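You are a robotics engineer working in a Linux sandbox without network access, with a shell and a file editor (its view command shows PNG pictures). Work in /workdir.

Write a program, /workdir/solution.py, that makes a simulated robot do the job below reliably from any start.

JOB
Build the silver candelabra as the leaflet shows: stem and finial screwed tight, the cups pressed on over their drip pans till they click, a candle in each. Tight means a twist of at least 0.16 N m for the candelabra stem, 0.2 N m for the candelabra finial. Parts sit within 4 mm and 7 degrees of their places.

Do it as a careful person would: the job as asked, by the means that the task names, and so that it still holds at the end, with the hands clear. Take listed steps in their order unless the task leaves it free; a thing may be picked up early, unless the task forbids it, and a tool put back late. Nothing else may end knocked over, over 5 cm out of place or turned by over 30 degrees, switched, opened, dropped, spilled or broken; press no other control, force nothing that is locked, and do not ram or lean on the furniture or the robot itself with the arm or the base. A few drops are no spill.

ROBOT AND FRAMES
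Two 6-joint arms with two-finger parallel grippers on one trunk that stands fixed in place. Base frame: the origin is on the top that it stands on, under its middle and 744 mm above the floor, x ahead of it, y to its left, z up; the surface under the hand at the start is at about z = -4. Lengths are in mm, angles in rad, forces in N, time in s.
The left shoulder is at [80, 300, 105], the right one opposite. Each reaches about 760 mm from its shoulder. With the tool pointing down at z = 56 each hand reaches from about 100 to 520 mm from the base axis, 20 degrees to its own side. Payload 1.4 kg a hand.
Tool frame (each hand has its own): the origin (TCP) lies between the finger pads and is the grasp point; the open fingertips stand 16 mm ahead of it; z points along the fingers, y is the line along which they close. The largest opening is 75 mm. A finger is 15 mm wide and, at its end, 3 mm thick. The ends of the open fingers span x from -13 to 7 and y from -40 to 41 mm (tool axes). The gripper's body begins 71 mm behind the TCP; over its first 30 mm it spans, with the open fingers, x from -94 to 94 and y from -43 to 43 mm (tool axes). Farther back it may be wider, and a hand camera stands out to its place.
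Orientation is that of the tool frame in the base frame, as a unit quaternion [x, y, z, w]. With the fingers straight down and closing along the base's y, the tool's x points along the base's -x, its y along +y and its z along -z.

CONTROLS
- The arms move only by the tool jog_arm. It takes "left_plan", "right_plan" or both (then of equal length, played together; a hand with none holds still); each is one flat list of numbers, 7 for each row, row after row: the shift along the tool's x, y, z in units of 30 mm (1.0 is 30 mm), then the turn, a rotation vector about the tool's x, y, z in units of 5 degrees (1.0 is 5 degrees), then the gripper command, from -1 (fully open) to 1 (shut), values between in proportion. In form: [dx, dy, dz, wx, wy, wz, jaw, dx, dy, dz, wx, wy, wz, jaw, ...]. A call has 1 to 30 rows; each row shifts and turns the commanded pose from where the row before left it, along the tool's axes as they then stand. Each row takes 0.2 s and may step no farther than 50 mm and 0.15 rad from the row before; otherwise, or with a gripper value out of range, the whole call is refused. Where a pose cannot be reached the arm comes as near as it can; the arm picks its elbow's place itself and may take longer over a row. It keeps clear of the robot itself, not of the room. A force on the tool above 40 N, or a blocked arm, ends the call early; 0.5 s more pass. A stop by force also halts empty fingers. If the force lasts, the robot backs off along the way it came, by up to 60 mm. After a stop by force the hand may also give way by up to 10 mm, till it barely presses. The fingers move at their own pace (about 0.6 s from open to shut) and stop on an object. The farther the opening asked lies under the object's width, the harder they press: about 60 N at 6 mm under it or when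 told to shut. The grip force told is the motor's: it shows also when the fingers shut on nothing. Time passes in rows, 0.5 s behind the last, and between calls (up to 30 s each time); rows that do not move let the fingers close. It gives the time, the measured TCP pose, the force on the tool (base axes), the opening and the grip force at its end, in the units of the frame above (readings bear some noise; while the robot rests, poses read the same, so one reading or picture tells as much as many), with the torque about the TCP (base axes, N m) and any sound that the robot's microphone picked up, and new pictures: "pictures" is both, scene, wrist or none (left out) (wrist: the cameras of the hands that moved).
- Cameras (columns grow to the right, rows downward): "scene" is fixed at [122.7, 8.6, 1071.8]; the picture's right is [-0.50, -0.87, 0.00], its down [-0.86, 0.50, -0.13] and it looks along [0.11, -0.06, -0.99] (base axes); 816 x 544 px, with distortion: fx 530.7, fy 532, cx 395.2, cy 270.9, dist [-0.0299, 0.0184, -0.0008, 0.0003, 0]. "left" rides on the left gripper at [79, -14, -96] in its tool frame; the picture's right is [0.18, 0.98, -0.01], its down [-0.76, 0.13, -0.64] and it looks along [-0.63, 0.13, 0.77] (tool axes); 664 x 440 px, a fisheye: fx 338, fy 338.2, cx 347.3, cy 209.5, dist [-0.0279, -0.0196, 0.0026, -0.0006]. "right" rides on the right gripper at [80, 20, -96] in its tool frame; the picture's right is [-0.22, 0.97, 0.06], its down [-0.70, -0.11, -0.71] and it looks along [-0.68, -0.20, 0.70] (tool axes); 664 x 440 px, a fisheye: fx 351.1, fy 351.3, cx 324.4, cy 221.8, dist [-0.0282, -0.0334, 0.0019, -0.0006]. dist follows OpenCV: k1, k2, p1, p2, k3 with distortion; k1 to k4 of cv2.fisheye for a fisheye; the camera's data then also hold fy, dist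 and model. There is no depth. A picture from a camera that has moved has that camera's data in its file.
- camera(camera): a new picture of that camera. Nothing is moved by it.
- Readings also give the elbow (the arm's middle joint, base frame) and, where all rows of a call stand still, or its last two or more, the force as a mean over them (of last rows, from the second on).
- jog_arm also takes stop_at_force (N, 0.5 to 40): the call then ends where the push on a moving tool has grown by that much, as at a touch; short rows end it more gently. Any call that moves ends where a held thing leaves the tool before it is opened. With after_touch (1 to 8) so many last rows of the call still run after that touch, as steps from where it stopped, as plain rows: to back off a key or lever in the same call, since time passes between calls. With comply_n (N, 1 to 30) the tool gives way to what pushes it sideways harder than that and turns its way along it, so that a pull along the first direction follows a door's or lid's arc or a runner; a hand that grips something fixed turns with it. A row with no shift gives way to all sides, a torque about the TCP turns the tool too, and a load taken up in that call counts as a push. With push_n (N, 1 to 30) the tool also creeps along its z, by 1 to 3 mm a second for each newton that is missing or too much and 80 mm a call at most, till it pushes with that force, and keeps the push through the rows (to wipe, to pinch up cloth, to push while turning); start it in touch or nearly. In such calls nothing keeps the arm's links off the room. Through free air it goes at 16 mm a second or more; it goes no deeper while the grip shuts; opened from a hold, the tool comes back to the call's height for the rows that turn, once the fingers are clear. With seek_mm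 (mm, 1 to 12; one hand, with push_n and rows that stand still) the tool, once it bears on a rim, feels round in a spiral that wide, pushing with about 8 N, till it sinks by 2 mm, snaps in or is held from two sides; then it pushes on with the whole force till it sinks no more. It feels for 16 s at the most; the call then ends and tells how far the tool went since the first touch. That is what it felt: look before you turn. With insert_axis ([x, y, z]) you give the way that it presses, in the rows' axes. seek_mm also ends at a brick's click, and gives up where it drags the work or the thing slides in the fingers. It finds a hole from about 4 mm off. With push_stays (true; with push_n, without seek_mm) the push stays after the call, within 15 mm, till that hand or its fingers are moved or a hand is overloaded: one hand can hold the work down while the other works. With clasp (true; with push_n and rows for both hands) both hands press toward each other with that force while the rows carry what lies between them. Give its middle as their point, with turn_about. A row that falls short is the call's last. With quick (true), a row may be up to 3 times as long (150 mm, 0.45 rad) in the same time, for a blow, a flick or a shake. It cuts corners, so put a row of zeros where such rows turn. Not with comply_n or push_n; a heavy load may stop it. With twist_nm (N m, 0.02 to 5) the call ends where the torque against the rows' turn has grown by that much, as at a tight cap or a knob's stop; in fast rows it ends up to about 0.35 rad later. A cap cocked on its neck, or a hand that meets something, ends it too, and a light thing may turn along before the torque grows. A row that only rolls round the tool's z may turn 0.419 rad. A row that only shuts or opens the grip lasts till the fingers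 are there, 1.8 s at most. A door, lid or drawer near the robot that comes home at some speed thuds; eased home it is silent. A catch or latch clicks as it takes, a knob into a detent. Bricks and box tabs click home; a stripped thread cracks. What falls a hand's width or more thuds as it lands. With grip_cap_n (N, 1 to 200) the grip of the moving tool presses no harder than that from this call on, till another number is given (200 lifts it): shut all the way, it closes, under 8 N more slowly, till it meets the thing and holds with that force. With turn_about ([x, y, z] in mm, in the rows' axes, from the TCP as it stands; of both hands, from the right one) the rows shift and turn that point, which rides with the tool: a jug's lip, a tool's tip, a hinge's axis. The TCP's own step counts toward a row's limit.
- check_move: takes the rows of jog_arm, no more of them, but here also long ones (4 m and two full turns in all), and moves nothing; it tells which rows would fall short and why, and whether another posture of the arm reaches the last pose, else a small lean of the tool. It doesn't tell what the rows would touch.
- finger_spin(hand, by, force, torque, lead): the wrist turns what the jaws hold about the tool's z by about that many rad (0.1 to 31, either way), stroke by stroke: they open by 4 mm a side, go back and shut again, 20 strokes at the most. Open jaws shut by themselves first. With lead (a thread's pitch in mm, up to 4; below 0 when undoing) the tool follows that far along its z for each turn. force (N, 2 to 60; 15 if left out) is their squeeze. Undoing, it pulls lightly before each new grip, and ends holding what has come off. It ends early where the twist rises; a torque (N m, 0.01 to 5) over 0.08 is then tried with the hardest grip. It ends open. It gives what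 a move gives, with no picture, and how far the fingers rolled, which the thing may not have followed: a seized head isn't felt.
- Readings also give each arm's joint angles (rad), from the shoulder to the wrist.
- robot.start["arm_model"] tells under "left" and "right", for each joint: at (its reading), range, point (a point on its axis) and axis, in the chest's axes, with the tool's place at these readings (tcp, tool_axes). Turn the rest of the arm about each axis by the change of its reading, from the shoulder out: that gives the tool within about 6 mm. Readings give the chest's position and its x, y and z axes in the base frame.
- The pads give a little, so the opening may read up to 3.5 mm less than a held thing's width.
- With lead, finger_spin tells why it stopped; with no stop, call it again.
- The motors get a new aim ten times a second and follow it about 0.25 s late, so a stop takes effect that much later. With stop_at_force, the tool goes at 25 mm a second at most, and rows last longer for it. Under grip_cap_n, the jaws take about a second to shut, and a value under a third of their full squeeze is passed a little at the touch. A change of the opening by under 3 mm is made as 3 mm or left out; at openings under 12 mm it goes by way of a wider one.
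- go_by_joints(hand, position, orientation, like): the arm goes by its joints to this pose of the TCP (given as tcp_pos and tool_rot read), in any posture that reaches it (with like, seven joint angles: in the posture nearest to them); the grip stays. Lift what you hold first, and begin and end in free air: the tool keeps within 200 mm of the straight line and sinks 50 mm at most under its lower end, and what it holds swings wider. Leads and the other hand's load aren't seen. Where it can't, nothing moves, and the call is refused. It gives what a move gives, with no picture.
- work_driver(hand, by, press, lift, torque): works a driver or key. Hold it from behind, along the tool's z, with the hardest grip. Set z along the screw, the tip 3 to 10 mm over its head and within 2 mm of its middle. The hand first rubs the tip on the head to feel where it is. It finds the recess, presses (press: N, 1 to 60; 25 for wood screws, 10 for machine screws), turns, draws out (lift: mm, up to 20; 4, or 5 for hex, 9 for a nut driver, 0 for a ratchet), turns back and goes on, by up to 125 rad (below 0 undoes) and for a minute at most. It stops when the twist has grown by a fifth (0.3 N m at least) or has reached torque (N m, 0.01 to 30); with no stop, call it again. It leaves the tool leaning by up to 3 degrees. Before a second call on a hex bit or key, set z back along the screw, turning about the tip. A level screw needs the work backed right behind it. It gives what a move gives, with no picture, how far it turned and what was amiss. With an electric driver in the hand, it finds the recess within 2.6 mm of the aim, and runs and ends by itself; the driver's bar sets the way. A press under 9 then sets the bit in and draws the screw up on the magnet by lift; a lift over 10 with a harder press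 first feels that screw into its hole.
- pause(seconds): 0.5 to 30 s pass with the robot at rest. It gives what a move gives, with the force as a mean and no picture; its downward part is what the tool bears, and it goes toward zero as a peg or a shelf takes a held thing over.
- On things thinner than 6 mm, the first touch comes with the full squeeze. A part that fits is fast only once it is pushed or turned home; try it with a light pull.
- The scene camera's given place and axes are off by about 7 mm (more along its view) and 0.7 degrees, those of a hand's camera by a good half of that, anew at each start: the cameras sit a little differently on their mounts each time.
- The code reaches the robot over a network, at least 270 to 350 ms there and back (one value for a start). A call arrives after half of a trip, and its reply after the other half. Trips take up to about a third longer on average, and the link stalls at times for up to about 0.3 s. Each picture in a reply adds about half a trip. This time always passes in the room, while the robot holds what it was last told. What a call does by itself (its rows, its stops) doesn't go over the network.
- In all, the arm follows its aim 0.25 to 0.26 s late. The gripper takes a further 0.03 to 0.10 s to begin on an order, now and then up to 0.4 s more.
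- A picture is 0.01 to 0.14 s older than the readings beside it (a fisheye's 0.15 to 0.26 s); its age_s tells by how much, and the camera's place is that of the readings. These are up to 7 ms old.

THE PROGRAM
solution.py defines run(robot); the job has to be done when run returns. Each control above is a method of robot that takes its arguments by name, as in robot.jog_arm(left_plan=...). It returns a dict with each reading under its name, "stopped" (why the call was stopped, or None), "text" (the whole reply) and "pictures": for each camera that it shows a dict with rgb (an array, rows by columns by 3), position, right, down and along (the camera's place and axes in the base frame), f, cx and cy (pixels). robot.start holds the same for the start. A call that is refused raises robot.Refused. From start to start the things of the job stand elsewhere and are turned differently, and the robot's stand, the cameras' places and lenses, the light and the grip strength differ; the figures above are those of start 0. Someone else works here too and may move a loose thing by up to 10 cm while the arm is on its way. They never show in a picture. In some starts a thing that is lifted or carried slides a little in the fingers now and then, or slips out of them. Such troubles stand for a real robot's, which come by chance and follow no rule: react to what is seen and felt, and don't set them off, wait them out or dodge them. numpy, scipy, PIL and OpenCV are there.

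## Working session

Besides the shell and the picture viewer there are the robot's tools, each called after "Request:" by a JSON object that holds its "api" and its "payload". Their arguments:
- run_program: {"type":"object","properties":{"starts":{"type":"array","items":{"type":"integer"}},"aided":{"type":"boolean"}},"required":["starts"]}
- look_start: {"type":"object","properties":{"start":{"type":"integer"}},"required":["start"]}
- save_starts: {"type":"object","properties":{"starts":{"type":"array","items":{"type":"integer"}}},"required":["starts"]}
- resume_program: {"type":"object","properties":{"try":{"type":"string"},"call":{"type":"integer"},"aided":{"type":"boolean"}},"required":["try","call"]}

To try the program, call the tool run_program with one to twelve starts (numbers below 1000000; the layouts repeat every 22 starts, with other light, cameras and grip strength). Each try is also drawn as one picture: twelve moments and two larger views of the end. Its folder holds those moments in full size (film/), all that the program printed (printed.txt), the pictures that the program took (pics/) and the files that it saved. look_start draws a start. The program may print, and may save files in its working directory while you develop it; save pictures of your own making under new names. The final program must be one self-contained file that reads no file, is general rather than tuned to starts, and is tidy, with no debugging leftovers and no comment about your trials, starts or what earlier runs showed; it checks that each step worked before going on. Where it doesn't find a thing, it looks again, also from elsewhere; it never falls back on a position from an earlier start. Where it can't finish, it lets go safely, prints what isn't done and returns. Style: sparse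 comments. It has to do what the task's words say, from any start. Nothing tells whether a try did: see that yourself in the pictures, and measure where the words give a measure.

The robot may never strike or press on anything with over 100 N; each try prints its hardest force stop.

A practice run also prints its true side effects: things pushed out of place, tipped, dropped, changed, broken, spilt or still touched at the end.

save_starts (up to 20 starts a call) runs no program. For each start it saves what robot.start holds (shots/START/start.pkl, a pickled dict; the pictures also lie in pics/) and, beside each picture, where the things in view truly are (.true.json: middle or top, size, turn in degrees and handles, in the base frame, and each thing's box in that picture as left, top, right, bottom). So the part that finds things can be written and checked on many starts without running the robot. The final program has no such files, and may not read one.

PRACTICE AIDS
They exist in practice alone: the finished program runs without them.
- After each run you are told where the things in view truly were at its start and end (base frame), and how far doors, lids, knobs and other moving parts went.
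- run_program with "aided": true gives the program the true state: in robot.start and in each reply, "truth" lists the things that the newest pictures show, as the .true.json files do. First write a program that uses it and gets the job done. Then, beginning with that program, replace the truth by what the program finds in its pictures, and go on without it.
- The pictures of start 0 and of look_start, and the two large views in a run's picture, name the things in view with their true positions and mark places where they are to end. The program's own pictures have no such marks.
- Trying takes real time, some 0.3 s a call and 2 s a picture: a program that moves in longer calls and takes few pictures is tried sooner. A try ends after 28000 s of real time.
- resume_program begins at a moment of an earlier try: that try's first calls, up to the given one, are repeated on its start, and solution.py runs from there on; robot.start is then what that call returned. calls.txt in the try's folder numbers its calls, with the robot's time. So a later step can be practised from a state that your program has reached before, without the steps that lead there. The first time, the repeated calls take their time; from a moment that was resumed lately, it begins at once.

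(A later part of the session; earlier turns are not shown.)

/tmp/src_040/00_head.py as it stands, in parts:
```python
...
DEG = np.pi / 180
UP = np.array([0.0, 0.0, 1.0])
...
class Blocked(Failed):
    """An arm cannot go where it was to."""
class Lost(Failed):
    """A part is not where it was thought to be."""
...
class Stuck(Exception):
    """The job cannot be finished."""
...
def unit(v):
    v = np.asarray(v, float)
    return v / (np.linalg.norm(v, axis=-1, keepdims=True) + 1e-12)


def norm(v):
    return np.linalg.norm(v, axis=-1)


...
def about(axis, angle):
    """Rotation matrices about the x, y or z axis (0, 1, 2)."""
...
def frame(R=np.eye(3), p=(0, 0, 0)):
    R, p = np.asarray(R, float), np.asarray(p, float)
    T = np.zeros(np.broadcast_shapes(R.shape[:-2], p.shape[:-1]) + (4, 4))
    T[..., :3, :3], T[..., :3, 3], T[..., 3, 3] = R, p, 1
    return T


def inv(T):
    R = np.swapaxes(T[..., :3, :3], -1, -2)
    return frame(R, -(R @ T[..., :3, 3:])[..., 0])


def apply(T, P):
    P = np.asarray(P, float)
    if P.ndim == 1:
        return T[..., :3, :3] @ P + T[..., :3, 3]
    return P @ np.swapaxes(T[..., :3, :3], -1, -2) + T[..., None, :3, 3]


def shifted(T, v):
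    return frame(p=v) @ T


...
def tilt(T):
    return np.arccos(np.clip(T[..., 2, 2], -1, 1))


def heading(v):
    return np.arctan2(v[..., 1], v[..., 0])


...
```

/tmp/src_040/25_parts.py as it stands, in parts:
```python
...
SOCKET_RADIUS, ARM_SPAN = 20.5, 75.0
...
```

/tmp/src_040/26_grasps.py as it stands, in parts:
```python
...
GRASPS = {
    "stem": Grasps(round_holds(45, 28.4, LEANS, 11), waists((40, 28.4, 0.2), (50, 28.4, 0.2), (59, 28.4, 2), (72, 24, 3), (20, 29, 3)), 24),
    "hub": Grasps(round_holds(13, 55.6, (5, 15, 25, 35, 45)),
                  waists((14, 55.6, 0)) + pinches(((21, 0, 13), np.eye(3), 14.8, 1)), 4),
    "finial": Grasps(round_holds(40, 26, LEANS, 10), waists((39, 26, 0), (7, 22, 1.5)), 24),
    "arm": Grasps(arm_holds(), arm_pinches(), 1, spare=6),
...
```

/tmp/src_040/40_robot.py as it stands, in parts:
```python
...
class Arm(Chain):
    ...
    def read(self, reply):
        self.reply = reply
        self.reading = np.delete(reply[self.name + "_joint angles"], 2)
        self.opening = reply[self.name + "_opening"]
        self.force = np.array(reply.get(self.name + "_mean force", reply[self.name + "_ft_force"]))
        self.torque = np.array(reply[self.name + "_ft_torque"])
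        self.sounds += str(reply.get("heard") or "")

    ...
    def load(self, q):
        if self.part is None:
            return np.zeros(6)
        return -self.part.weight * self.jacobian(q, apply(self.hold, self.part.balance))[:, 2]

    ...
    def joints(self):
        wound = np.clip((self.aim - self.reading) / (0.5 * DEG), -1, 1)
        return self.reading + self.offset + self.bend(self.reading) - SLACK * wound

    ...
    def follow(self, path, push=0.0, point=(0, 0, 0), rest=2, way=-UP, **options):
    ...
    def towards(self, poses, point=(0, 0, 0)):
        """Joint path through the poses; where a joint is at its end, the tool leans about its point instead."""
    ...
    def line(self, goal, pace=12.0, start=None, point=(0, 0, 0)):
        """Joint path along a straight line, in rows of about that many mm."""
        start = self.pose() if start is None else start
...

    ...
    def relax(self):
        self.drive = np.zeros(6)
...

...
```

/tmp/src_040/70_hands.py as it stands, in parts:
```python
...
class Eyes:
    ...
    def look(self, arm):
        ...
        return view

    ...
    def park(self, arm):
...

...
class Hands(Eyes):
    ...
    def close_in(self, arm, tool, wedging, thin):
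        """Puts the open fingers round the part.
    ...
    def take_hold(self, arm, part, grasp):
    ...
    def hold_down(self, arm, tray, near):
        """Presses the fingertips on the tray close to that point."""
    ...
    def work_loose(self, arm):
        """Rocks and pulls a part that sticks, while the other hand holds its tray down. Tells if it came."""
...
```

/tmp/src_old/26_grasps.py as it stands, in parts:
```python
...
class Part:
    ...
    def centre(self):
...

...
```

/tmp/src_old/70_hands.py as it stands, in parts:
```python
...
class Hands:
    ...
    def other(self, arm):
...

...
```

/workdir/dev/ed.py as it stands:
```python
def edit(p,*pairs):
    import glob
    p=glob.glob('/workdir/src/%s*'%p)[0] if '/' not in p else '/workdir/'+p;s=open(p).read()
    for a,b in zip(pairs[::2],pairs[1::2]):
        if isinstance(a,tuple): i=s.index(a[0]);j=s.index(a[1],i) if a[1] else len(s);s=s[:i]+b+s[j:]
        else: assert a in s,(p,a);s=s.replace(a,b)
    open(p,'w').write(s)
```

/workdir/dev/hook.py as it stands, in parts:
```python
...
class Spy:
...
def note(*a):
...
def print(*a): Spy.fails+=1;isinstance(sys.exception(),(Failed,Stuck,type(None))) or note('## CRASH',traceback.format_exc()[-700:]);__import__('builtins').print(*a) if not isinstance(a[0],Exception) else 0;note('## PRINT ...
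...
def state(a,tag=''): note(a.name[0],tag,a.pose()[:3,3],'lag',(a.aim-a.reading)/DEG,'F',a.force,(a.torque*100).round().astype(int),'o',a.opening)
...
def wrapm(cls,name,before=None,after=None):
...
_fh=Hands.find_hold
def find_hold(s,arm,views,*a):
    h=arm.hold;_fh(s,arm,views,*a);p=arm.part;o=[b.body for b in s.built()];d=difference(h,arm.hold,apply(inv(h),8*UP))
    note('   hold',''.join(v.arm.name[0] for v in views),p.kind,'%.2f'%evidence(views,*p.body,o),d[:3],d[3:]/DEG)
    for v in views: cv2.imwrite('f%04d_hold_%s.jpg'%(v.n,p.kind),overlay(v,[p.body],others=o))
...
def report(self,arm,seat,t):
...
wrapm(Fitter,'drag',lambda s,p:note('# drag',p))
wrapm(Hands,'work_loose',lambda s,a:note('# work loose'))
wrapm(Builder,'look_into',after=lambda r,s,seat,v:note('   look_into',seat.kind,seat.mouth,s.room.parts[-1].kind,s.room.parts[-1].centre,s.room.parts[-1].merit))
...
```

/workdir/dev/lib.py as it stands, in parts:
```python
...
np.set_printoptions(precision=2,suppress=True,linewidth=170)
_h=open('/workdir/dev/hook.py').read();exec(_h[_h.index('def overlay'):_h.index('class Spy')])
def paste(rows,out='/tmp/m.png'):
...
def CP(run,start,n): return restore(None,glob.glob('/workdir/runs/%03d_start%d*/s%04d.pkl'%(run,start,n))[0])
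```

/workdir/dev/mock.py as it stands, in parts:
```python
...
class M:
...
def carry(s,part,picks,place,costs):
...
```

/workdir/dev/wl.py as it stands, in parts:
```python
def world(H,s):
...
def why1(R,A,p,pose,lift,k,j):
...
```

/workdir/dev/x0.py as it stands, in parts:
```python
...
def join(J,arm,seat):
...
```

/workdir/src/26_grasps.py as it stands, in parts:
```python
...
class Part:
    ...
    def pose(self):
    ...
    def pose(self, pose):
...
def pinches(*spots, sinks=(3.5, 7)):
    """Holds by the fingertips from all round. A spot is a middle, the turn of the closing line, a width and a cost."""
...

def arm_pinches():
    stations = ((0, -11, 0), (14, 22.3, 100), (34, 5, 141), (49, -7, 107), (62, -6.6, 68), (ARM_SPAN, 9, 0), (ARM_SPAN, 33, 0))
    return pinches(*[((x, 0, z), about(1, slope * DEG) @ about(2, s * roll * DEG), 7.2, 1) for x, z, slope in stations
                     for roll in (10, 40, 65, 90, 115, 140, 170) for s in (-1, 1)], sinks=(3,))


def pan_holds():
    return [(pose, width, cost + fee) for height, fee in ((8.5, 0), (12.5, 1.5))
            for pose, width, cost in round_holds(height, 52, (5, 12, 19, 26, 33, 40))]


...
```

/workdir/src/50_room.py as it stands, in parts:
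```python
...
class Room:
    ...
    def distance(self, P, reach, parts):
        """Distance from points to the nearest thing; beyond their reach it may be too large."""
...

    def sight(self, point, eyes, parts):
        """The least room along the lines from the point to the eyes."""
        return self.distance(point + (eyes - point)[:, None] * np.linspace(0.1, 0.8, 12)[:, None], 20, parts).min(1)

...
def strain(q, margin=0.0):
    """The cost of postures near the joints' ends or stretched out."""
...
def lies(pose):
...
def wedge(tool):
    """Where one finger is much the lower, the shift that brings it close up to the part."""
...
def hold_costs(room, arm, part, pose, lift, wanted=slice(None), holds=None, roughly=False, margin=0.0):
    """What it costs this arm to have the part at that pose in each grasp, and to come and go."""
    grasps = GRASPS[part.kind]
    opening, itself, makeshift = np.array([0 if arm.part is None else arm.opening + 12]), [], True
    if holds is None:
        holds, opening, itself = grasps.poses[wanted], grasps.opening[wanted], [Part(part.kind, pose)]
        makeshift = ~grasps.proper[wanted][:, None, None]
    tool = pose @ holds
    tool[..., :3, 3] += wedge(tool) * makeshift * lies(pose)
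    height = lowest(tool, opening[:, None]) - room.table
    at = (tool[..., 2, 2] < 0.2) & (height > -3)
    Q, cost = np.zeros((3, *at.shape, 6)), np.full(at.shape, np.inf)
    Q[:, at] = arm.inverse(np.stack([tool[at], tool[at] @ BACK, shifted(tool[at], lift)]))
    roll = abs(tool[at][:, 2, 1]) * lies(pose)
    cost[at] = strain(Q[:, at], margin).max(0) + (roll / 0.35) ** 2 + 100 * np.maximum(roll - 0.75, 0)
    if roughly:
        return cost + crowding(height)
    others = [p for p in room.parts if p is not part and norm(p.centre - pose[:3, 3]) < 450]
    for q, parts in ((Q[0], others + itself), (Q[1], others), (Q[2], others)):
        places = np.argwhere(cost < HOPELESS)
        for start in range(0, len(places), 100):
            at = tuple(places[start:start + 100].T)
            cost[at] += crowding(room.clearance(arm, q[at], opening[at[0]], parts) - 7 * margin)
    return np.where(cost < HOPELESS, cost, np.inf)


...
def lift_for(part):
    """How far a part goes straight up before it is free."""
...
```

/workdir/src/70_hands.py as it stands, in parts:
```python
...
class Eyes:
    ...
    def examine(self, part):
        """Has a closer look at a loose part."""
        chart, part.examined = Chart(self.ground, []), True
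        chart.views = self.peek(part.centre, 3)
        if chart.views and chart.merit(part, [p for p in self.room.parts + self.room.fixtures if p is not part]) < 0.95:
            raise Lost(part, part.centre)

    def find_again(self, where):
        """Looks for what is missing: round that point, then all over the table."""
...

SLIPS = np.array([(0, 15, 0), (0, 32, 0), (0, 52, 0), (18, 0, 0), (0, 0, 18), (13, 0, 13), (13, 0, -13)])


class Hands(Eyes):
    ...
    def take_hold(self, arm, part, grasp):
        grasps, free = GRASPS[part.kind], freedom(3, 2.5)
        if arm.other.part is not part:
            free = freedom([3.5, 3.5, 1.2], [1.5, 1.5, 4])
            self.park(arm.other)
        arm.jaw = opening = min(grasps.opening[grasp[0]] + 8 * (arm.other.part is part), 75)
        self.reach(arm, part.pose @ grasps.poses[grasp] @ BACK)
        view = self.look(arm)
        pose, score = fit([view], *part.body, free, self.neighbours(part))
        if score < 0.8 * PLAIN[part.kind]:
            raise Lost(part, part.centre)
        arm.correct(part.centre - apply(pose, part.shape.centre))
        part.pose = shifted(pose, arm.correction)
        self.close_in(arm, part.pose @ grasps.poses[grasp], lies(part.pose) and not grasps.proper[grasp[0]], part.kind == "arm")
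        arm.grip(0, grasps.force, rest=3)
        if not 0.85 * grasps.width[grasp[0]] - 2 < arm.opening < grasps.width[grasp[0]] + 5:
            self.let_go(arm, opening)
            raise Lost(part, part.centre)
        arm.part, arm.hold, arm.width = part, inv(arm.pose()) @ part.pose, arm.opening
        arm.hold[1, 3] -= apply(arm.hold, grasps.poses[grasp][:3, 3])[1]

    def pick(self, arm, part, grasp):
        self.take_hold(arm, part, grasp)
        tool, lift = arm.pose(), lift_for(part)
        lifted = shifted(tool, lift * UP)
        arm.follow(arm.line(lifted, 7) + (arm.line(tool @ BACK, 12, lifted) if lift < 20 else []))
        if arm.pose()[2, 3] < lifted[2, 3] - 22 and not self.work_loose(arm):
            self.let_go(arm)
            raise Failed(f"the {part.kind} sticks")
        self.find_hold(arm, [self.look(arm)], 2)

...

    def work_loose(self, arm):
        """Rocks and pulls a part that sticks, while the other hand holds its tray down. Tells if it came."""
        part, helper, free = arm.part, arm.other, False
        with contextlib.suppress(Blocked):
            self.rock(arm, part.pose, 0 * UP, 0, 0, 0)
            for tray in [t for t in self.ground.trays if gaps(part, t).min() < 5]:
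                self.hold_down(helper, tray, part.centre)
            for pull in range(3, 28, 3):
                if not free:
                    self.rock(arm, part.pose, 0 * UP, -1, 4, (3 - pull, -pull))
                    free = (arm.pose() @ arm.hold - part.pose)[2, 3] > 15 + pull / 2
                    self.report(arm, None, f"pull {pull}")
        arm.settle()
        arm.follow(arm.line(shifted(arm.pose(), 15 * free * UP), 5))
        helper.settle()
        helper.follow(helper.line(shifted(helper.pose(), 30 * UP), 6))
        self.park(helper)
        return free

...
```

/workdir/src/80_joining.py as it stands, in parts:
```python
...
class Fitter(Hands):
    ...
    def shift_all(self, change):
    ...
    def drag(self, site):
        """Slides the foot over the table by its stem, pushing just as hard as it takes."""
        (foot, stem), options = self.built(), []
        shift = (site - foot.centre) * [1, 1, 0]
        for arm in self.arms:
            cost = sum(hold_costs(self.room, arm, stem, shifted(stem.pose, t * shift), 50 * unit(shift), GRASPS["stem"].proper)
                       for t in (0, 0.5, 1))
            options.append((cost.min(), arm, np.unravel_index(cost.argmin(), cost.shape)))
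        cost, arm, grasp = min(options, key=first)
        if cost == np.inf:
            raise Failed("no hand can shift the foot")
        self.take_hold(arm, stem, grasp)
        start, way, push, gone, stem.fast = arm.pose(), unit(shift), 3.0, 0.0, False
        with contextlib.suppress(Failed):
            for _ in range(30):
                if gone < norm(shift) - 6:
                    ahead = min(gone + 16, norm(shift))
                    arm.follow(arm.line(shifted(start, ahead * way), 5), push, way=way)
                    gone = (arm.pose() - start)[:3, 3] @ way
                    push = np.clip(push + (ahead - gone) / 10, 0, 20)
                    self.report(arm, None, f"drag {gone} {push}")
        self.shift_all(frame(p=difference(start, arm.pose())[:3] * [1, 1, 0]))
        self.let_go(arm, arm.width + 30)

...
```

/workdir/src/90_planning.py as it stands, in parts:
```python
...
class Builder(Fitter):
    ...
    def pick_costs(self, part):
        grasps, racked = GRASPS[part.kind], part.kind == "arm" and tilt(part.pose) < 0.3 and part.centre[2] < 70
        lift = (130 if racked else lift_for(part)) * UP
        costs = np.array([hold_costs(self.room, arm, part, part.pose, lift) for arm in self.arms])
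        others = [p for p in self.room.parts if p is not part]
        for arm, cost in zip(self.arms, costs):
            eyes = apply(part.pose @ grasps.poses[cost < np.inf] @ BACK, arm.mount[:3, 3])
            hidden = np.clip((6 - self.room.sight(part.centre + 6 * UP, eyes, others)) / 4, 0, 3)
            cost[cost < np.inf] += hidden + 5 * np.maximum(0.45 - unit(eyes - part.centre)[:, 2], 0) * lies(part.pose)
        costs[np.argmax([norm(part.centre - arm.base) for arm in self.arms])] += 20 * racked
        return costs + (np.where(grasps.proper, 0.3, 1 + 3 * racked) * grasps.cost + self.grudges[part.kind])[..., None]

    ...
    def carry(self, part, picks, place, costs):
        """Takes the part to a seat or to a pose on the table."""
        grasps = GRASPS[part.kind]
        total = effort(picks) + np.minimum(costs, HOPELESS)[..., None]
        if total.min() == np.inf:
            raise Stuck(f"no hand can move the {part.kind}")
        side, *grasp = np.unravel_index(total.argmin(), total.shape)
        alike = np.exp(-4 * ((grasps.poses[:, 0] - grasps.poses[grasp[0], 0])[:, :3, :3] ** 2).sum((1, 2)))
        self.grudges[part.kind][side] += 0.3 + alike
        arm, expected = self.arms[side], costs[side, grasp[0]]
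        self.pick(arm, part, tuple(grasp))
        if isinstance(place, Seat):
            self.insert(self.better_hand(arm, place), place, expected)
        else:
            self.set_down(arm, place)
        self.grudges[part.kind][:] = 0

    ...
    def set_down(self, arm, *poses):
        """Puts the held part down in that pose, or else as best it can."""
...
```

```bash
cd /workdir; export OMP_NUM_THREADS=1; python3 - <<'E'
exec(open('/workdir/dev/ed.py').read())
edit('26',('def arm_pinches','def pan_holds'),'''def arm_pinches():
    """The square plug is best taken by its faces. The last holds take the arch deep between the fingers."""
    stations = ((0, -11, 0), (1, 11.5, 13), (7, 19.7, 52), (14, 22.3, 100), (34, 5, 141), (49, -7, 107), (62, -6.6, 68),
                (ARM_SPAN, 9, 0), (ARM_SPAN, 33, 0))
    spots = [((x, 0, z), about(1, slope * DEG) @ about(2, s * roll * DEG), 7.2, 1 + 4 * (x == 0) * np.sin(2 * roll * DEG) ** 2)
             for x, z, slope in stations for roll in (10, 40, 65, 90, 115, 140, 170) for s in (-1, 1)]
    return pinches(*spots, sinks=(3,)) + pinches(*[((14, 0, 22.3), about(2, turn), 7.2, 4) for turn in (0, np.pi)], sinks=(11,))


''')
edit('50','''    def sight(self''','''    def grounding(self, tools, width):
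        """1 where the spot that the fingers take lies on something, down to 0 where it is well in the air."""
        return np.clip((12 + width / 2 - self.distance(apply(tools, 12.5 * UP), 40, self.fixtures)) / 8, 0, 1)

    def sight(self''',
('    opening, itself, makeshift = ','    height = lowest'),'''    opening, itself, wedging = np.array([0 if arm.part is None else arm.opening + 12]), [], 1
    if holds is None:
        holds, opening, itself = grasps.poses[wanted], grasps.opening[wanted], [Part(part.kind, pose)]
        wedging = ~grasps.proper[wanted][:, None]
    tool = pose @ holds
    grounding = room.grounding(tool, grasps.width[0]) if lies(pose) else np.zeros(tool.shape[:2])
    tool[..., :3, 3] += wedge(tool) * (wedging * grounding)[..., None]
''',
'''    cost[at] = strain(Q[:, at], margin).max(0) + (roll / 0.35) ** 2 + 100 * np.maximum(roll - 0.75, 0)
''','''    cost[at] = strain(Q[:, at], margin).max(0)
    cost[at] += ((roll / 0.35) ** 2 + 100 * np.maximum(roll - 0.75, 0)) * np.maximum(grounding[at] ** 3, 0.35)
''')
edit('70','''        self.close_in(arm, part.pose @ grasps.poses[grasp], lies(part.pose) and not grasps.proper[grasp[0]], part.kind == "arm")
''','''        tool, wedging = part.pose @ grasps.poses[grasp], lies(part.pose) and not grasps.proper[grasp[0]]
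        self.close_in(arm, tool, wedging * self.room.grounding(tool[None], grasps.width[0])[0], part.kind == "arm")
''',
' - 22 and not self.work_loose(arm):',' - 22:',
('    def work_loose','    def find_hold'),'''    def haul(self, arm, shift):
        """Draws the hand that far, pulling just as hard as it takes."""
        start, way, push, gone = arm.pose(), unit(shift), 3.0, 0.0
        for _ in range(16 + int(norm(shift) / 12)):
            ahead = min(gone + 16, norm(shift))
            arm.follow(arm.line(shifted(start, ahead * way), 5), push, way=way)
            gone = (arm.pose() - start)[:3, 3] @ way
            push = np.clip(push + (ahead - gone) / 10, 0, 20)
            self.report(arm, None, f"haul {gone} {push}")
            if gone > norm(shift) - 6:
                return
        raise Blocked(f"the {arm.part.kind} does not come")

    def rack_catching(self, part):
        """The tray whose rack has the low bend of an upright arm jammed in it."""
        for tray in self.ground.trays if part.kind == "arm" and tilt(part.pose) < 0.8 else ():
            if tray.shape.distance(apply(inv(tray.pose) @ part.pose, [(52, 0, -4)]))[0] < 2.5:
                return tray

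    def pry(self, part, tray):
        """Levers a jammed arm out by its arch while the other hand holds the tray down. Returns the hand that has it."""
        grasps, options = GRASPS["arm"], []
        deep = np.arange(len(grasps.cost) - 80, len(grasps.cost))
        for arm in self.arms:
            cost = hold_costs(self.room, arm, part, part.pose, 90 * UP, deep) + 12 * (part.pose @ grasps.poses[deep])[..., 2, 2]
            options.append((cost.min(), arm, (deep[cost.argmin()], 0)))
        cost, arm, grasp = min(options, key=first)
        if cost == np.inf:
            raise Stuck("no hand can free the jammed arm")
        self.take_hold(arm, part, grasp)
        helper, steps = arm.other, PRY @ about(2, heading(part.pose[:, 0])).T
        arm.next_postures = arm.towards(shifted(arm.pose(), np.cumsum(steps, 0)))
        try:
            self.hold_down(helper, tray, part.centre)
            for step in steps:
                self.haul(arm, step)
        finally:
            arm.relax()
            helper.relax()
            helper.follow(helper.line(shifted(helper.pose(), 30 * UP), 6))
            self.park(helper)
        self.find_hold(arm, [self.look(arm)], 2)
        return arm

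''',
'(13, 0, -13)])\n','(13, 0, -13)])\nPRY = np.array([(2, 0, 22), (20, 0, 18), (22, 0, 10), (12, 0, 30)])\n')
edit('80',('        start, way, push, gone, stem.fast','        self.shift_all(frame(p=diff'),'''        start, stem.fast = arm.pose(), False
        with contextlib.suppress(Failed):
            self.haul(arm, shift)
''','by its stem, pushing just as hard as it takes.','by its stem.')
edit('90',('        grasps, racked =','        others = [p for p in self.room.parts if p is not part]\n        for arm, cost'),'''        grasps = GRASPS[part.kind]
        costs = np.array([hold_costs(self.room, arm, part, part.pose, lift_for(part) * UP) for arm in self.arms])
''','''        costs[np.argmax([norm(part.centre - arm.base) for arm in self.arms])] += 20 * racked
''','','1 + 3 * racked','1',
'''        """Takes the part to a seat or to a pose on the table."""
''','''        """Takes the part to a seat or to a pose on the table."""
        if tray := self.rack_catching(part):
            return self.set_down(self.pry(part, tray))
''')
edit('dev/hook.py',"wrapm(Hands,'work_loose',lambda s,a:note('# work loose'))","wrapm(Hands,'pry',lambda s,*a:note('# pry'))")
E
cat dev/xt.py; grep -n "def shifted" -A4 src/00_head.py; python3 dev/hard.py 20 12 7; grep -n "work_loose\|def drag\|drag" dev/mock.py | cut -c1-200
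```

```text
# hard picks only
STOP=lambda k,B:Spy.fails>=5 or Spy.now>1000
def mr(s,kind):
    o=[(s.pick_costs(p).min(),p) for p in s.room.parts if not p.placed and not p.moves and (min(norm(p.centre-a.base) for a in s.arms)>490 or min(norm(p.centre-a.base) for a in s.arms)<180 or p.kind=='arm' and tilt(p.pose)<.3)]
    o=[(c,p) for c,p in o if c>3.5 or p.kind=='arm' and (tilt(p.pose)<.3 or p.centre[1]<-600)]
    note('   hard',*['%s%s%.0f'%(p.kind,p.centre.round(),c) for c,p in o])
    if not o: raise SystemExit
    c,p=min(o,key=first);picks=s.pick_costs(p)
    if not p.examined: s.examine(p)
    elif picks.min()<4 or not s.unblock(p,picks.min()): s.set_aside(p,picks)
    return True
Builder.make_room=mr;Builder.weigh_site=lambda s:None
_rep=Fitter.report
def rep(s,arm,seat,t):
    _rep(s,arm,seat,t)
    if 'pull' in t: state(arm.other);s.look(arm);say('arm',arm.part.centre)
Fitter.report=rep
94:def shifted(T, v):
95-    return frame(p=v) @ T
96-
97-
98-def turned(T, R, centre):
20 arm [ 663. -640.   11.] tilt 102 r 692 9.1 alone 9.1
     r 472 tilt51 roll36 ['arm tray -0.3 s0.0', 'foot 9.0 s0.0', 'arm tray 5.1 s0.1'] [-0.61  1.2   0.62  0.43  1.41  0.72]
12 cup [ 476. -633.   10.] tilt 76 r 533 6.6 alone 1.2
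12 cup [ 660. -489.    7.] tilt 67 r 629 6.1 alone 5.5
     r 45 tilt44 roll15 ['table 1.1 s0.0', 'map 6.8 s0.0', 'map 3.6 s0.0'] [-0.38  1.05  0.82  0.53  1.32  0.1 ]
7 cup [ 711. -512.   10.] tilt 76 r 685 9.5 alone 9.4
     r 62 tilt44 roll41 ['itself 0.3 s0.0', 'map 3.5 s0.0', 'table 3.7 s0.0'] [-0.42  1.09  0.88  0.42  1.45  1.78]
35:wrapm(Builder,'carry',carry);wrapm(Builder,'drag',lambda s,p:(O.append('drag%s'%p.round()),setattr(rb,'w',28.4)));Eyes.find_again=lambda *a:0;wrapm(Builder,'screw',lambda s,p:setattr(rb,'w',GRASPS[
```

```bash
cd /workdir; export OMP_NUM_THREADS=1; cat > /tmp/t.py <<'E'
exec(open('/workdir/dev/mock.py').read().split("if __name__")[0])
def show(B,p):
    R=B.room;G=GRASPS[p.kind];A=B.arms[1];t=time.time()
    C=B.pick_costs(p)[1];c=C.min(1);print('t %.1f'%(time.time()-t),apply(p.pose,(1,0,11.5))[2]-R.table)
    for k in list(np.argsort(c)[:5])+[1760+c[1760:2320].argmin()]:
        j=C[k].argmin();print('%.1f'%c[k],G.proper[k],apply(G.poses[k,j],12*UP).round(),'g%.2f'%R.grounding((p.pose@G.poses[k,j])[None],7.2)[0],end='');why1(R,A,p,p.pose,14*UP,k,j)
for a in((40,174,931),(40,174,960),(40,174,996),(39,152,112)):
  B,_=CP(*a);show(B,[p for p in B.room.parts if p.kind=='arm' and p.centre[0]>640][0])
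B=world(Builder(M()),20);show(B,[p for p in B.room.parts if p.kind=='arm' and p.centre[0]>640][0])
E
python3 /tmp/t.py | cut -c1-150
```

```text
t 0.0 20.117991030593974
4.3 False [ 0. -1. 12.] g0.39     r 2190 tilt46 roll43 ['itself -0.3 s0.0', 'foot 9.0 s0.0', 'arm 7.1 s0.0'] [-0.55  0.95  1.11  0.31  1.7   1.38]
4.6 False [ 0. -1. 12.] g0.39     r 2189 tilt49 roll43 ['itself -0.4 s0.0', 'arm 7.3 s0.0', 'map 4.9 s0.0'] [-0.5   0.94  1.15  0.26  1.89  1.41]
4.7 False [ 0. -1. 11.] g0.39     r 1886 tilt47 roll-43 ['itself -0.5 s0.0', 'arm 8.7 s0.1', 'arm 5.8 s0.0'] [-0.6   1.03  0.93  0.55  1.06 -1.83]
4.7 False [ 0. -1. 12.] g0.39     r 1890 tilt46 roll-43 ['itself -0.6 s0.0', 'arm 4.4 s0.0', 'map 2.2 s0.0'] [-0.39  1.    1.1   0.29  1.81 -1.64]
4.9 False [ 0. -1. 11.] g0.39     r 1887 tilt44 roll-43 ['itself -1.0 s0.0', 'foot 9.0 s0.0', 'arm 6.8 s0.0'] [-0.55  0.97  1.05  0.43  1.24 -1.77]
4.3 False [ 0. -1. 12.] g0.39     r 2190 tilt46 roll43 ['itself -0.3 s0.0', 'foot 9.0 s0.0', 'arm 7.1 s0.0'] [-0.55  0.95  1.11  0.31  1.7   1.38]
t 0.0 19.818588193600057
4.4 False [ 0. -1. 12.] g0.42     r 2189 tilt40 roll40 ['itself -0.4 s0.0', 'arm 7.4 s0.0', 'arm 1.8 s0.0'] [-0.59  1.17  0.66  0.64  1.54  1.59]
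4.5 False [ 6. -1. 20.] g0.13     r 2446 tilt50 roll-36 ['itself 0.4 s0.0', 'arm tray 7.1 s0.0', 'arm tray 3.9 s0.0'] [-0.5   1.06  0.9   0.33  1.39 -
4.5 False [ 6. -1. 20.] g0.13     r 2447 tilt45 roll-36 ['itself 0.3 s0.0', 'map 6.6 s0.0', 'arm 1.1 s0.1'] [-0.46  1.19  0.62  0.57  1.56 -1.02]
4.5 False [ 0. -1. 12.] g0.43     r 1890 tilt41 roll-40 ['itself -0.6 s0.0', 'arm 6.9 s0.0', 'arm 2.1 s0.0'] [-0.49  1.16  0.67  0.63  1.45 -1.47]
5.6 False [ 0. -1. 12.] g0.43     r 2190 tilt41 roll40 ['itself -0.3 s0.1', 'arm 6.2 s0.0', 'arm -0.0 s0.6'] [-0.64  1.24  0.55  0.68  1.35  1.55]
4.4 False [ 0. -1. 12.] g0.42     r 2189 tilt40 roll40 ['itself -0.4 s0.0', 'arm 7.4 s0.0', 'arm 1.8 s0.0'] [-0.59  1.17  0.66  0.64  1.54  1.59]
t 0.0 17.314449930705972
4.0 False [ 6. -1. 20.] g0.00     r 2447 tilt46 roll-38 ['itself 0.3 s0.0', 'map 6.2 s0.0', 'arm 1.2 s0.1'] [-0.46  1.19  0.64  0.53  1.52 -1.1 ]
4.1 False [ 6. -1. 20.] g0.00     r 2752 tilt42 roll38 ['itself 0.3 s0.4', 'arm tray 6.1 s0.4', 'arm tray 3.2 s0.4'] [-0.56  1.09  0.89  0.44  1.6   1
5.6 False [ 6. -1. 20.] g0.00     r 2446 tilt51 roll-38 ['itself 0.4 s0.0', 'arm tray 5.8 s0.0', 'arm tray 3.1 s0.0'] [-0.51  1.09  0.88  0.32  1.35 -
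6.5 False [ 0. -1. 12.] g0.60     r 1890 tilt42 roll-41 ['itself -0.6 s0.0', 'arm 6.7 s0.0', 'arm 1.6 s0.0'] [-0.49  1.18  0.65  0.61  1.42 -1.55]
9.1 False [ 0. -1. 12.] g0.60     r 1891 tilt41 roll-41 ['itself -1.0 s0.1', 'map 5.3 s0.0', 'arm 0.0 s0.4'] [-0.44  1.23  0.57  0.65  1.61 -1.51]
6.5 False [ 0. -1. 12.] g0.60     r 1890 tilt42 roll-41 ['itself -0.6 s0.0', 'arm 6.7 s0.0', 'arm 1.6 s0.0'] [-0.49  1.18  0.65  0.61  1.42 -1.55]
t 0.0 16.805832311949317
10.7 False [ 7. -1. 20.] g1.00     r 2672 tilt33 roll33 ['arm tray -0.1 s0.5', 'map 7.4 s0.6', 'arm 4.2 s0.5'] [-0.53  1.13  0.7   0.78  1.76  1.99]
12.0 False [ 0. -1. 12.] g0.81     r 1890 tilt51 roll-48 ['itself -0.6 s0.0', 'arm tray 4.6 s0.0', 'arm tray 2.6 s0.0'] [-0.41  0.94  1.3   0.05  1.76
12.4 False [ 0. -1. 11.] g0.81     r 1886 tilt50 roll-48 ['itself -0.5 s0.2', 'arm 7.0 s0.4', 'arm 3.0 s0.2'] [-0.62  0.99  1.06  0.42  1.   -1.92]
12.8 False [ 0. -1. 11.] g0.81     r 2193 tilt48 roll48 ['itself -0.8 s0.0', 'arm tray 4.1 s0.0', 'arm 1.0 s0.0'] [-0.71  1.21  0.67  0.57  1.09  1.17
13.2 False [33. -1.  5.] g0.66     r 3887 tilt52 roll39 ['itself -0.7 s0.0', 'arm 7.6 s0.0', 'arm 4.4 s0.3'] [-0.62  1.24  0.58  0.46  1.33  0.71]
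12.0 False [ 0. -1. 12.] g0.81     r 1890 tilt51 roll-48 ['itself -0.6 s0.0', 'arm tray 4.6 s0.0', 'arm tray 2.6 s0.0'] [-0.41  0.94  1.3   0.05  1.76
t 0.0 16.383872326295776
9.1 True [35. -3. -0.] g0.27     r 472 tilt51 roll36 ['arm tray -0.3 s0.0', 'arm 7.5 s0.0', 'arm 4.0 s0.1'] [-0.61  1.2   0.62  0.43  1.41  0.72]
13.3 False [33. -1.  5.] g0.56     r 3887 tilt53 roll41 ['itself -0.7 s0.0', 'arm 7.0 s0.0', 'arm 4.0 s0.0'] [-0.63  1.2   0.65  0.39  1.31  0.75]
13.7 True [37. -1. -0.] g0.33     r 476 tilt51 roll36 ['itself -0.8 s0.0', 'arm 7.1 s0.0', 'arm 3.8 s0.2'] [-0.61  1.22  0.6   0.44  1.41  0.72]
15.7 False [ 0. -1. 12.] g0.86     r 2190 tilt52 roll49 ['itself -0.3 s0.0', 'foot 9.0 s0.0', 'arm 3.3 s0.0'] [-0.58  0.9   1.28  0.07  1.61  1.34]
17.3 False [33. -1.  5.] g0.56     r 3886 tilt58 roll41 ['itself -0.5 s0.0', 'arm 6.0 s0.0', 'arm 3.5 s0.0'] [-0.6   1.05  1.02  0.06  1.44  0.79]
15.7 False [ 0. -1. 12.] g0.86     r 2190 tilt52 roll49 ['itself -0.3 s0.0', 'foot 9.0 s0.0', 'arm 3.3 s0.0'] [-0.58  0.9   1.28  0.07  1.61  1.34]
```

```bash
cd /workdir; export OMP_NUM_THREADS=1; sed -n '/    def merit/,/^    def search/p' src/58_search.py | cut -c1-190; cat > /tmp/t.py <<'E'
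exec(open('/workdir/dev/lib.py').read())
def drop(R,p):
    dz=np.arange(-7,7.1,.5);P=apply(p.pose,p.shape.sparse)+dz[:,None,None]*UP
    ok=R.distance(P,10,R.fixtures).min(1)>-.3
    return dz[ok.argmax()] if ok.any() else 9
for st in (172,158,161,163,165,166,168,175,174):
  fs=sorted(glob.glob(f'/workdir/runs/040_start{st}/s[0-9]*.pkl'))
  B,_=CP(40,st,int(fs[0][-8:-4]));R=B.room
  print(st,' '.join('%s%+.1f'%(p.kind[:2],drop(R,p)) for p in sorted(R.parts,key=lambda p:p.kind) if p.kind not in('candle','pan')))
E
python3 /tmp/t.py
```

```text
    def merit(self, part, others):
        """Fits the part to the views; from about 1 on it is plainly there."""
        near = [v.around(part.centre, part.shape.radius + 35) for v in best_views(self.views, part.centre, 5)]
        others = [p for p in others if gaps(part, p).min() < 60 or p.placed]
        bodies = [p.body for p in others]
        part.pose, score = fit(near, *part.body, freedom(3, 7), bodies, stages=(2.0, 1.2, 0.9, 0.8), thin=2)
        P = apply(part.pose, part.shape.sparse)
        inner = apply(part.pose, core(part.kind))
        shown = [(v, inner[(sample(v.valid, v.project(inner[None]))[0] > 0) & ~concealed(P, v.eye, bodies)]) for v in near]
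        counts = [len(points) for _, points in shown]
        if sum(counts) == 0:
            return 0.0
        looks = pallor if part.kind == "pan" else lustre
        silver = sum(len(points) * looks(v, points) for v, points in shown if len(points)) / sum(counts)
        bonus = 0 if part.kind in ("foot", "candle") else min(silver, 0.22)
        gap = np.min([P[:, 2] - self.ground.table] + [gaps(part, p) for p in others])
        racked = part.kind in ("candle", "arm", "pan") and tilt(part.pose) < 0.3
        misfit = max(gap - 5, 0 if racked else -3 - gap, 0)
        return score / PLAIN[part.kind] * min(1, sum(counts) / len(P) / 2.4) ** 0.5 + bonus - 0.08 * misfit

    def glints(self, known, doubt):
        """Where silver may lie that is not known yet."""
        taken = footprint([p for p in known if p not in self.ground.trays + self.ground.mats], 10)
        return blur(self.maps()[..., ::2].sum(-1) / 1.8 * ~taken, 3) - doubt

    def search(self, wanted, known, doubt, count=100):
172 ar-1.5 ar+0.0 ar-2.0 ar+0.0 cu-1.0 cu-1.0 cu-0.5 cu+0.0 fi+3.5 fo+0.5 hu+1.0 st+0.5
158 ar-0.5 ar-1.5 ar-0.5 ar+1.5 cu+0.5 cu+1.0 cu-1.0 cu+0.0 fi-0.5 fo+1.0 hu+1.5 st+0.0
161 ar+0.0 ar-2.0 ar-1.0 ar+0.5 cu+0.0 cu+0.5 cu+0.0 cu-0.5 fi+0.5 fo+0.0 hu+1.0 st+0.5
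163 ar-1.0 ar-1.0 ar-0.5 ar+0.0 cu+0.0 cu+1.5 cu+0.5 cu+0.5 fi-0.5 fo+1.0 hu-1.5 st+0.0
165 ar-0.5 ar-2.0 ar+0.5 ar-1.5 cu-1.5 cu+0.0 cu+0.0 cu+1.5 fi-1.5 fo+1.0 hu+1.5 st+1.0
166 ar-0.5 ar-1.0 ar-0.5 ar-0.5 cu+2.0 cu-0.5 cu-1.5 cu+0.5 fi+0.5 fo+0.5 hu+0.5 st+0.5
168 ar+0.5 ar-1.5 ar-1.0 ar+2.5 cu-0.5 cu+1.5 cu+0.0 cu+0.5 fi+2.0 fo+1.0 hu+1.0 st+1.0
175 ar-0.5 ar-0.5 ar+1.0 ar+2.5 cu+0.0 cu+0.5 cu-1.5 cu-2.5 fi+2.0 fo+1.0 hu+1.0 st+3.0
174 ar-1.0 ar+0.5 ar+0.5 ar-5.5 cu+0.0 cu+0.0 cu-1.0 cu-1.0 fi+1.0 fo+1.0 hu+1.0 st+0.0
```

```bash
cd /workdir; export OMP_NUM_THREADS=1; python3 - <<'E'
exec(open('/workdir/dev/ed.py').read())
edit('50','''    def grounding(self''','''    def bed(self, part):
        """Lets a loose part down on what it lies on."""
        steps = np.arange(-7, 4, 0.5)[:, None] * UP
        clear = self.distance(apply(part.pose, part.shape.sparse) + steps[:, None], 10, self.fixtures).min(1) > -0.3
        if clear.any() and not clear[0]:
            part.pose = shifted(part.pose, steps[clear.argmax()])

    def grounding(self''')
edit('70',''' if p is not part]) < 0.95:
            raise Lost(part, part.centre)
''',''' if p is not part]) < 0.95:
            raise Lost(part, part.centre)
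        self.room.bed(part)
''')
edit('dev/xt.py',"Spy.fails>=5 or Spy.now>1000","Spy.fails>=4 or Spy.now>750","p.centre[1]<-600","p.centre[0]>640","if 'pull' in t: state(arm.other);s.look(arm)","if 'haul' in t and Spy.n%3==0: state(arm.other);s.look(arm)")
E
cut -c1-260 dev/mock.py
```

```text
# kinematic mock: python3 dev/mock.py [-v] S...
exec(open('/workdir/dev/lib.py').read());exec(open('/workdir/dev/wl.py').read())
VERB='-v' in sys.argv
class M:
    class Refused(Exception): pass
    def __init__(s):
        s.start=pickle.load(open('/workdir/shots/0/start.pkl','rb'));s.r=dict(s.start,stopped=None);s.c={h:Chain(h) for h in SIDE};s.w=0;s.strokes=0
        for h in SIDE: s.start[h+'_joint angles']=s.r[h+'_joint angles']=np.insert(PARKED,2,0)
    def jog_arm(s,**k):
        for h,c in s.c.items():
            T=c.forward(np.delete(s.r[h+'_joint angles'],2))
            for r in np.reshape(k.get(h+'_plan',[]),(-1,7)):
                assert norm(r[:3])<=5/3 and norm(r[3:6])<=1.718,r
                T=T@frame(rotation(r[3:6]*5*DEG),r[:3]*30);s.r[h+'_opening']=37.5*(1-r[6]) or s.w;s.r['time']+=.2
            s.r[h+'_joint angles']=np.insert(c.inverse(T),2,0)
        s.r['time']+=.85;s.r['left_ft_torque']=s.r['right_ft_torque']=[0,0,.5]
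        return dict(s.r,heard='')
    def go_by_joints(s,**k): s.r['time']+=1;return dict(s.r)
FRICTION*=0;SLACK*=0;FLEX*=0;STIFFNESS*=1e6
def fit(v,g,p,*a,**k): return p,.5
Eyes.look=lambda s,a:type('V',(),dict(arm=a,pose=a.pose()@a.mount,eye=(a.pose()@a.mount)[:3,3]))()
Ground.register=lambda s,v:v;Chart.merit=lambda *a:2;Eyes.explore=lambda s:None;Fitter.report=lambda *a:None
O=[]
def wrapm(cls,name,before):
    f=getattr(cls,name)
    def g(*a,**k): before(*a,**k);return f(*a,**k)
    setattr(cls,name,g)
def carry(s,part,picks,place,costs):
    if sum(o[:2]==part.kind[:2] for o in O)>11: raise Stuck('loop')
    t=effort(picks)+np.minimum(costs,40)[...,None];a,k,j=np.unravel_index(t.argmin(),t.shape);G=GRASPS[part.kind];rb.w=G.width[k];seat=isinstance(place,Seat)
    if VERB: print(part.kind,part.centre,'lr'[a],k,'pick %.1f place %.1f'%(picks[a,k,j],costs[a,k]),'seat' if seat else 'table',(place.pose if seat else place)[:3,3],'lean %.0f'%(180-tilt(G.poses[k,0])/DEG),'cpu %.0f'%(time.time()-t0),flush=True)
    if VERB and picks[a,k,j]>3.5: why1(s.room,s.arms[a],part,part.pose,lift_for(part)*UP,k,j)
    if VERB and costs[a,k]>3.5 and part.kind=='arm': why1(s.room,s.arms[a],part,*((place.pose,place.lift) if seat else (place,30*UP)),k,0)
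    O.append(part.kind[:2]+'lr'[a].upper()+'^'*part.placed+('' if seat else '_')+('[%.0f,%.0f]'%(picks[a,k,j],costs[a,k]) if max(picks[a,k,j],costs[a,k])>3.5 else ''))
wrapm(Builder,'carry',carry);wrapm(Builder,'drag',lambda s,p:(O.append('drag%s'%p.round()),setattr(rb,'w',28.4)));Eyes.find_again=lambda *a:0;wrapm(Builder,'screw',lambda s,p:setattr(rb,'w',GRASPS[p.kind].width[0]))
_pd=Hands.put_down
def pd(s,a,pose):
    p=a.part;_pd(s,a,pose);low=min(apply(p.pose,p.shape.sparse),key=lambda x:x[2])
    if p not in s.room.parts: s.room.parts.append(p)
    if p.kind in('arm','pan'):
        n=np.array([0,np.sign(pose[2,1]),0]) if p.kind=='arm' else UP*np.sign(pose[2,2])
        if pose[2,:3]@n<.9:
            O.append('T%.0f'%(np.arccos(pose[2,:3]@n)/DEG));n=unit(n+.17*UP);p.pose=turned(p.pose,between(pose[:3,:3]@n,UP),low);p.pose=shifted(lying(p.shape,p.pose[:3,:3]),[*p.centre[:2],s.room.table])
Hands.put_down=pd
_m=Hands.meeting
def meeting(s,a,g):
    t=time.time();r=_m(s,a,g);O.append('M%.0f'%r[0])
    if r[2]:
        G=GRASPS[a.part.kind];T=a.hold@G.poses[r[2]];rb.w=G.width[r[2][0]]
        if VERB: print('   meet',a.forward(r[1])[:3,3],r[2],'goal %.1f pass %.1f ang %.0f cpu %.1f'%(g[r[2][0]],passing_cost(a,np.eye(4),T,a.opening),tilt(T)/DEG,time.time()-t))
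    return r
Hands.meeting=meeting;wrapm(Hands,'hand_over',lambda *a:O.append('H'))
def rec(s,t):
    O.append('!(%s)'%t)
    if VERB: import traceback;print(*[f.name for f in traceback.extract_tb(t.__traceback__)])
    if sum(o[0]=='!' for o in O)>3: raise Stuck('mock')
wrapm(Builder,'recover',rec)
_e=Fitter.engage
def engage(s,a,h,seat,t): _e(s,a,h,seat,t);a.follow(a.line(seat.pose@inv(a.hold)));return True
Fitter.engage=engage;Fitter.sink=lambda *a:0
_w=Fitter.watch
def watch(*a):
    h=_w(*a)
    if not h: O.append('nohelper')
    return h
Fitter.watch=watch
_g=Fitter.grip_for_turning
def gft(*a): r=_g(*a);O.append('%s%.0f'%(r[0].name[0],np.ptp(r[2])/DEG));return r
Fitter.grip_for_turning=gft
_p=Fitter.press
def pf(s,a,seat): _p(s,a,seat);O.append('p%.0f'%(180-tilt(a.pose())/DEG));return True
Fitter.press=pf
if __name__=='__main__':
  for s in [int(a) for a in sys.argv[1:] if a!='-v']:
    rb=M();B=world(Builder(rb),s);O.clear();t0=time.time()
    for p in B.room.parts:
        p.merit=2
        if p.kind=='cup' and tilt(p.pose)>1.85: p.pose=shifted(resting('cup')[0][3],[130,-60,B.room.table])
    try:
        with contextlib.redirect_stdout(sys.stdout if VERB else None): B.build()
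    except Stuck as e: O.append('STUCK %s'%e)
    print(s,'cpu%.0f t%.0f'%(time.time()-t0,rb.r['time']),*O,flush=True)
```

```bash
cd /workdir; export OMP_NUM_THREADS=1; cat > /tmp/t.py <<'E'
exec(open('/workdir/dev/mock.py').read().split("if __name__")[0])
C=CP(35,81,571)[0];good=[p for p in C.room.parts if p.kind=='arm' and tilt(p.pose)<.3 and not p.placed][0]
W=pickle.load(open('/workdir/dev/cal/W15.pkl','rb'));W['parts']=[(k,good.pose if k=='arm' and tilt(p)<.3 else p) for k,p in W['parts']];pickle.dump(W,open('/workdir/dev/cal/W15.pkl','wb'))
for s in range(22):
    B=world(Builder(M()),s)
    for p in B.room.parts:
        if p.kind=='arm' and tilt(p.pose)<.8: print(s,p.centre,B.rack_catching(p))
rb=M();B=world(Builder(rb),15);rb.w=7.2;t0=time.time()
p=[p for p in B.room.parts if B.rack_catching(p)][0]
Fitter.report=lambda s,a,_,t:print(t,a.name,a.pose()[:3,3],180-tilt(a.pose())/DEG,a.joints(),a.other.pose()[:3,3],180-tilt(a.other.pose())/DEG)
B.carry(p,None,None,None);print(p.centre,O)
E
python3 /tmp/t.py | cut -c1-200; sed -n '/^    def search/,$p' src/58_search.py | cut -c1-170
```

```text
15 [442.08 205.13  34.8 ] <__main__.Part object at 0x7f6b80ce04d0>
18 [458.16 104.5   37.16] None
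    def search(self, wanted, known, doubt, count=100):
        """Finds up to so many parts of each kind, large ones first. Also returns the near misses."""
        found, unsure, maps = [], [], self.maps()
        there = np.clip((np.dstack([maps[..., ::2].max(-1), maps[..., 1]]) - 0.14) / 0.22, 0, 1)
        for kinds in (["foot"], ["candle"], ["pan", "hub", "stem", "arm", "finial", "cup"]):
            promise = (blur(there[..., 0], 16) - 0.5 * blur(there[..., 0], 45) - doubt - footprint(known, 50) if kinds == ["foot"] else
                       blur(maps[..., 1], 2) - doubt if kinds == ["candle"] else self.glints(known + found, doubt))
            tiles = peaks(promise, 0.14, count if len(kinds) > 1 else 25)
            for kind, options in guesses(self.views, self.ground.table, there, tiles, [k for k in kinds if wanted.get(k)]).items():
                tried = []
                for k, part in enumerate(Part(kind, pose) for _, pose in options):
                    if any(norm(apply(part.pose - pose, part.shape.box)).max() < 5 for _, pose in options[:k]):
                        continue
                    sure = [p for p in known + found if p.kind in NEEDED] + [p for merit, p in tried if merit > 1.25]
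                    if len(tried) < 5 * wanted[kind] + 6 and not overlap(part, sure):
                        merit = self.merit(part, known + found)
                        if kind == "arm" and 0.6 < merit < 1.3:
                            twin = Part(kind, part.pose @ END_FOR_END)
                            merit, part = max((merit, part), (self.merit(twin, known + found), twin), key=first)
                        tried.append((merit * (1 - doubt[map_cell(part.centre)] / 2), part))
                for merit, part in sorted(tried, key=lambda t: -t[0]):
                    part.merit = merit
                    if merit > 0.7 and not overlap(part, [p for p in known + found if p.kind in NEEDED]):
                        enough = sum(p.kind == kind for p in found) == wanted[kind]
                        (found if merit > 1 and not enough else unsure).append(part)
        return found, unsureTraceback (most recent call last):
  File "/tmp/t.py", line 11, in <module>
    B.carry(p,None,None,None);print(p.centre,O)
    ~~~~~~~^^^^^^^^^^^^^^^^^^
  File "<string>", line 26, in g
  File "<string>", line 30, in carry
  File "/workdir/src/90_planning.py", line 26, in effort
    return costs + 2 * np.maximum(costs - 4, 0)
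                                  ~~~~~~^~~
TypeError: unsupported operand type(s) for -: 'NoneType' and 'int'
```

```bash
cd /workdir; grep -h "search\|examine\|explored\|gone" runs/040_start165/log.txt | cut -c1-150 | head -32; grep -h -B3 "gone.*examine" runs/0{37,39,40}*/log.txt | grep "# examine" | cut -c1-100
```

```text
103 t223    search | can[ 244 -434]1.0 can[ 243 -434]1.0 can[ 244 -434]1.0 arm[304 375]0.7 fin[ 358 -417]1.0
109 t266    search | can[ 244 -434]0.9 can[ 244 -433]0.9
115 t280    search |
121 t296    search |
129 t312    search |
135 t329    search |
141 t339    search |
147 t351    search |
154 t371    search |
162 t399    search |
172 t423    search |
178 t436    search |
187 t461    search |
194 t481    search | can[ 244 -435]1.0
202 t501    search |
202 t501 # explored {'candle': 1} table -2.3
342 t848    search | can[ 244 -435]0.9 can[ 244 -435]0.8
348 t861    search can[ 244 -436]1.0 | can[ 172 -515]0.8
698 t1666 # examine pan [ 268.8 -285.2   20.4] 1.14
885 t2085 # examine cup [  88.3 -142.2   10.8] 1.03
1020 t2443 # examine cup [ 169.9 -382.5   19.1] 1.09
1085 t2593 # examine candle [ 329.9 -421.    54.9] 1.12
1123 t2683 # examine candle [ 244.4 -436.2   55.9] 1.02
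1134 t2712 ## PRINT the candle is gone build install examine
1143 t2730    search can[ 244 -436]1.1 |
1143 t2730 # examine candle [ 402.4 -459.5   53.5] 1.14
1184 t2820 # examine candle [ 244.1 -436.2   56.3] 1.11
1102 t2669 # examine cup [564.2 -62.5  19.4] 1.09
1123 t2683 # examine candle [ 244.4 -436.2   55.9] 1.02
649 t1493 # examine arm [ 612.8 -639.8   20.6] 1.01
```

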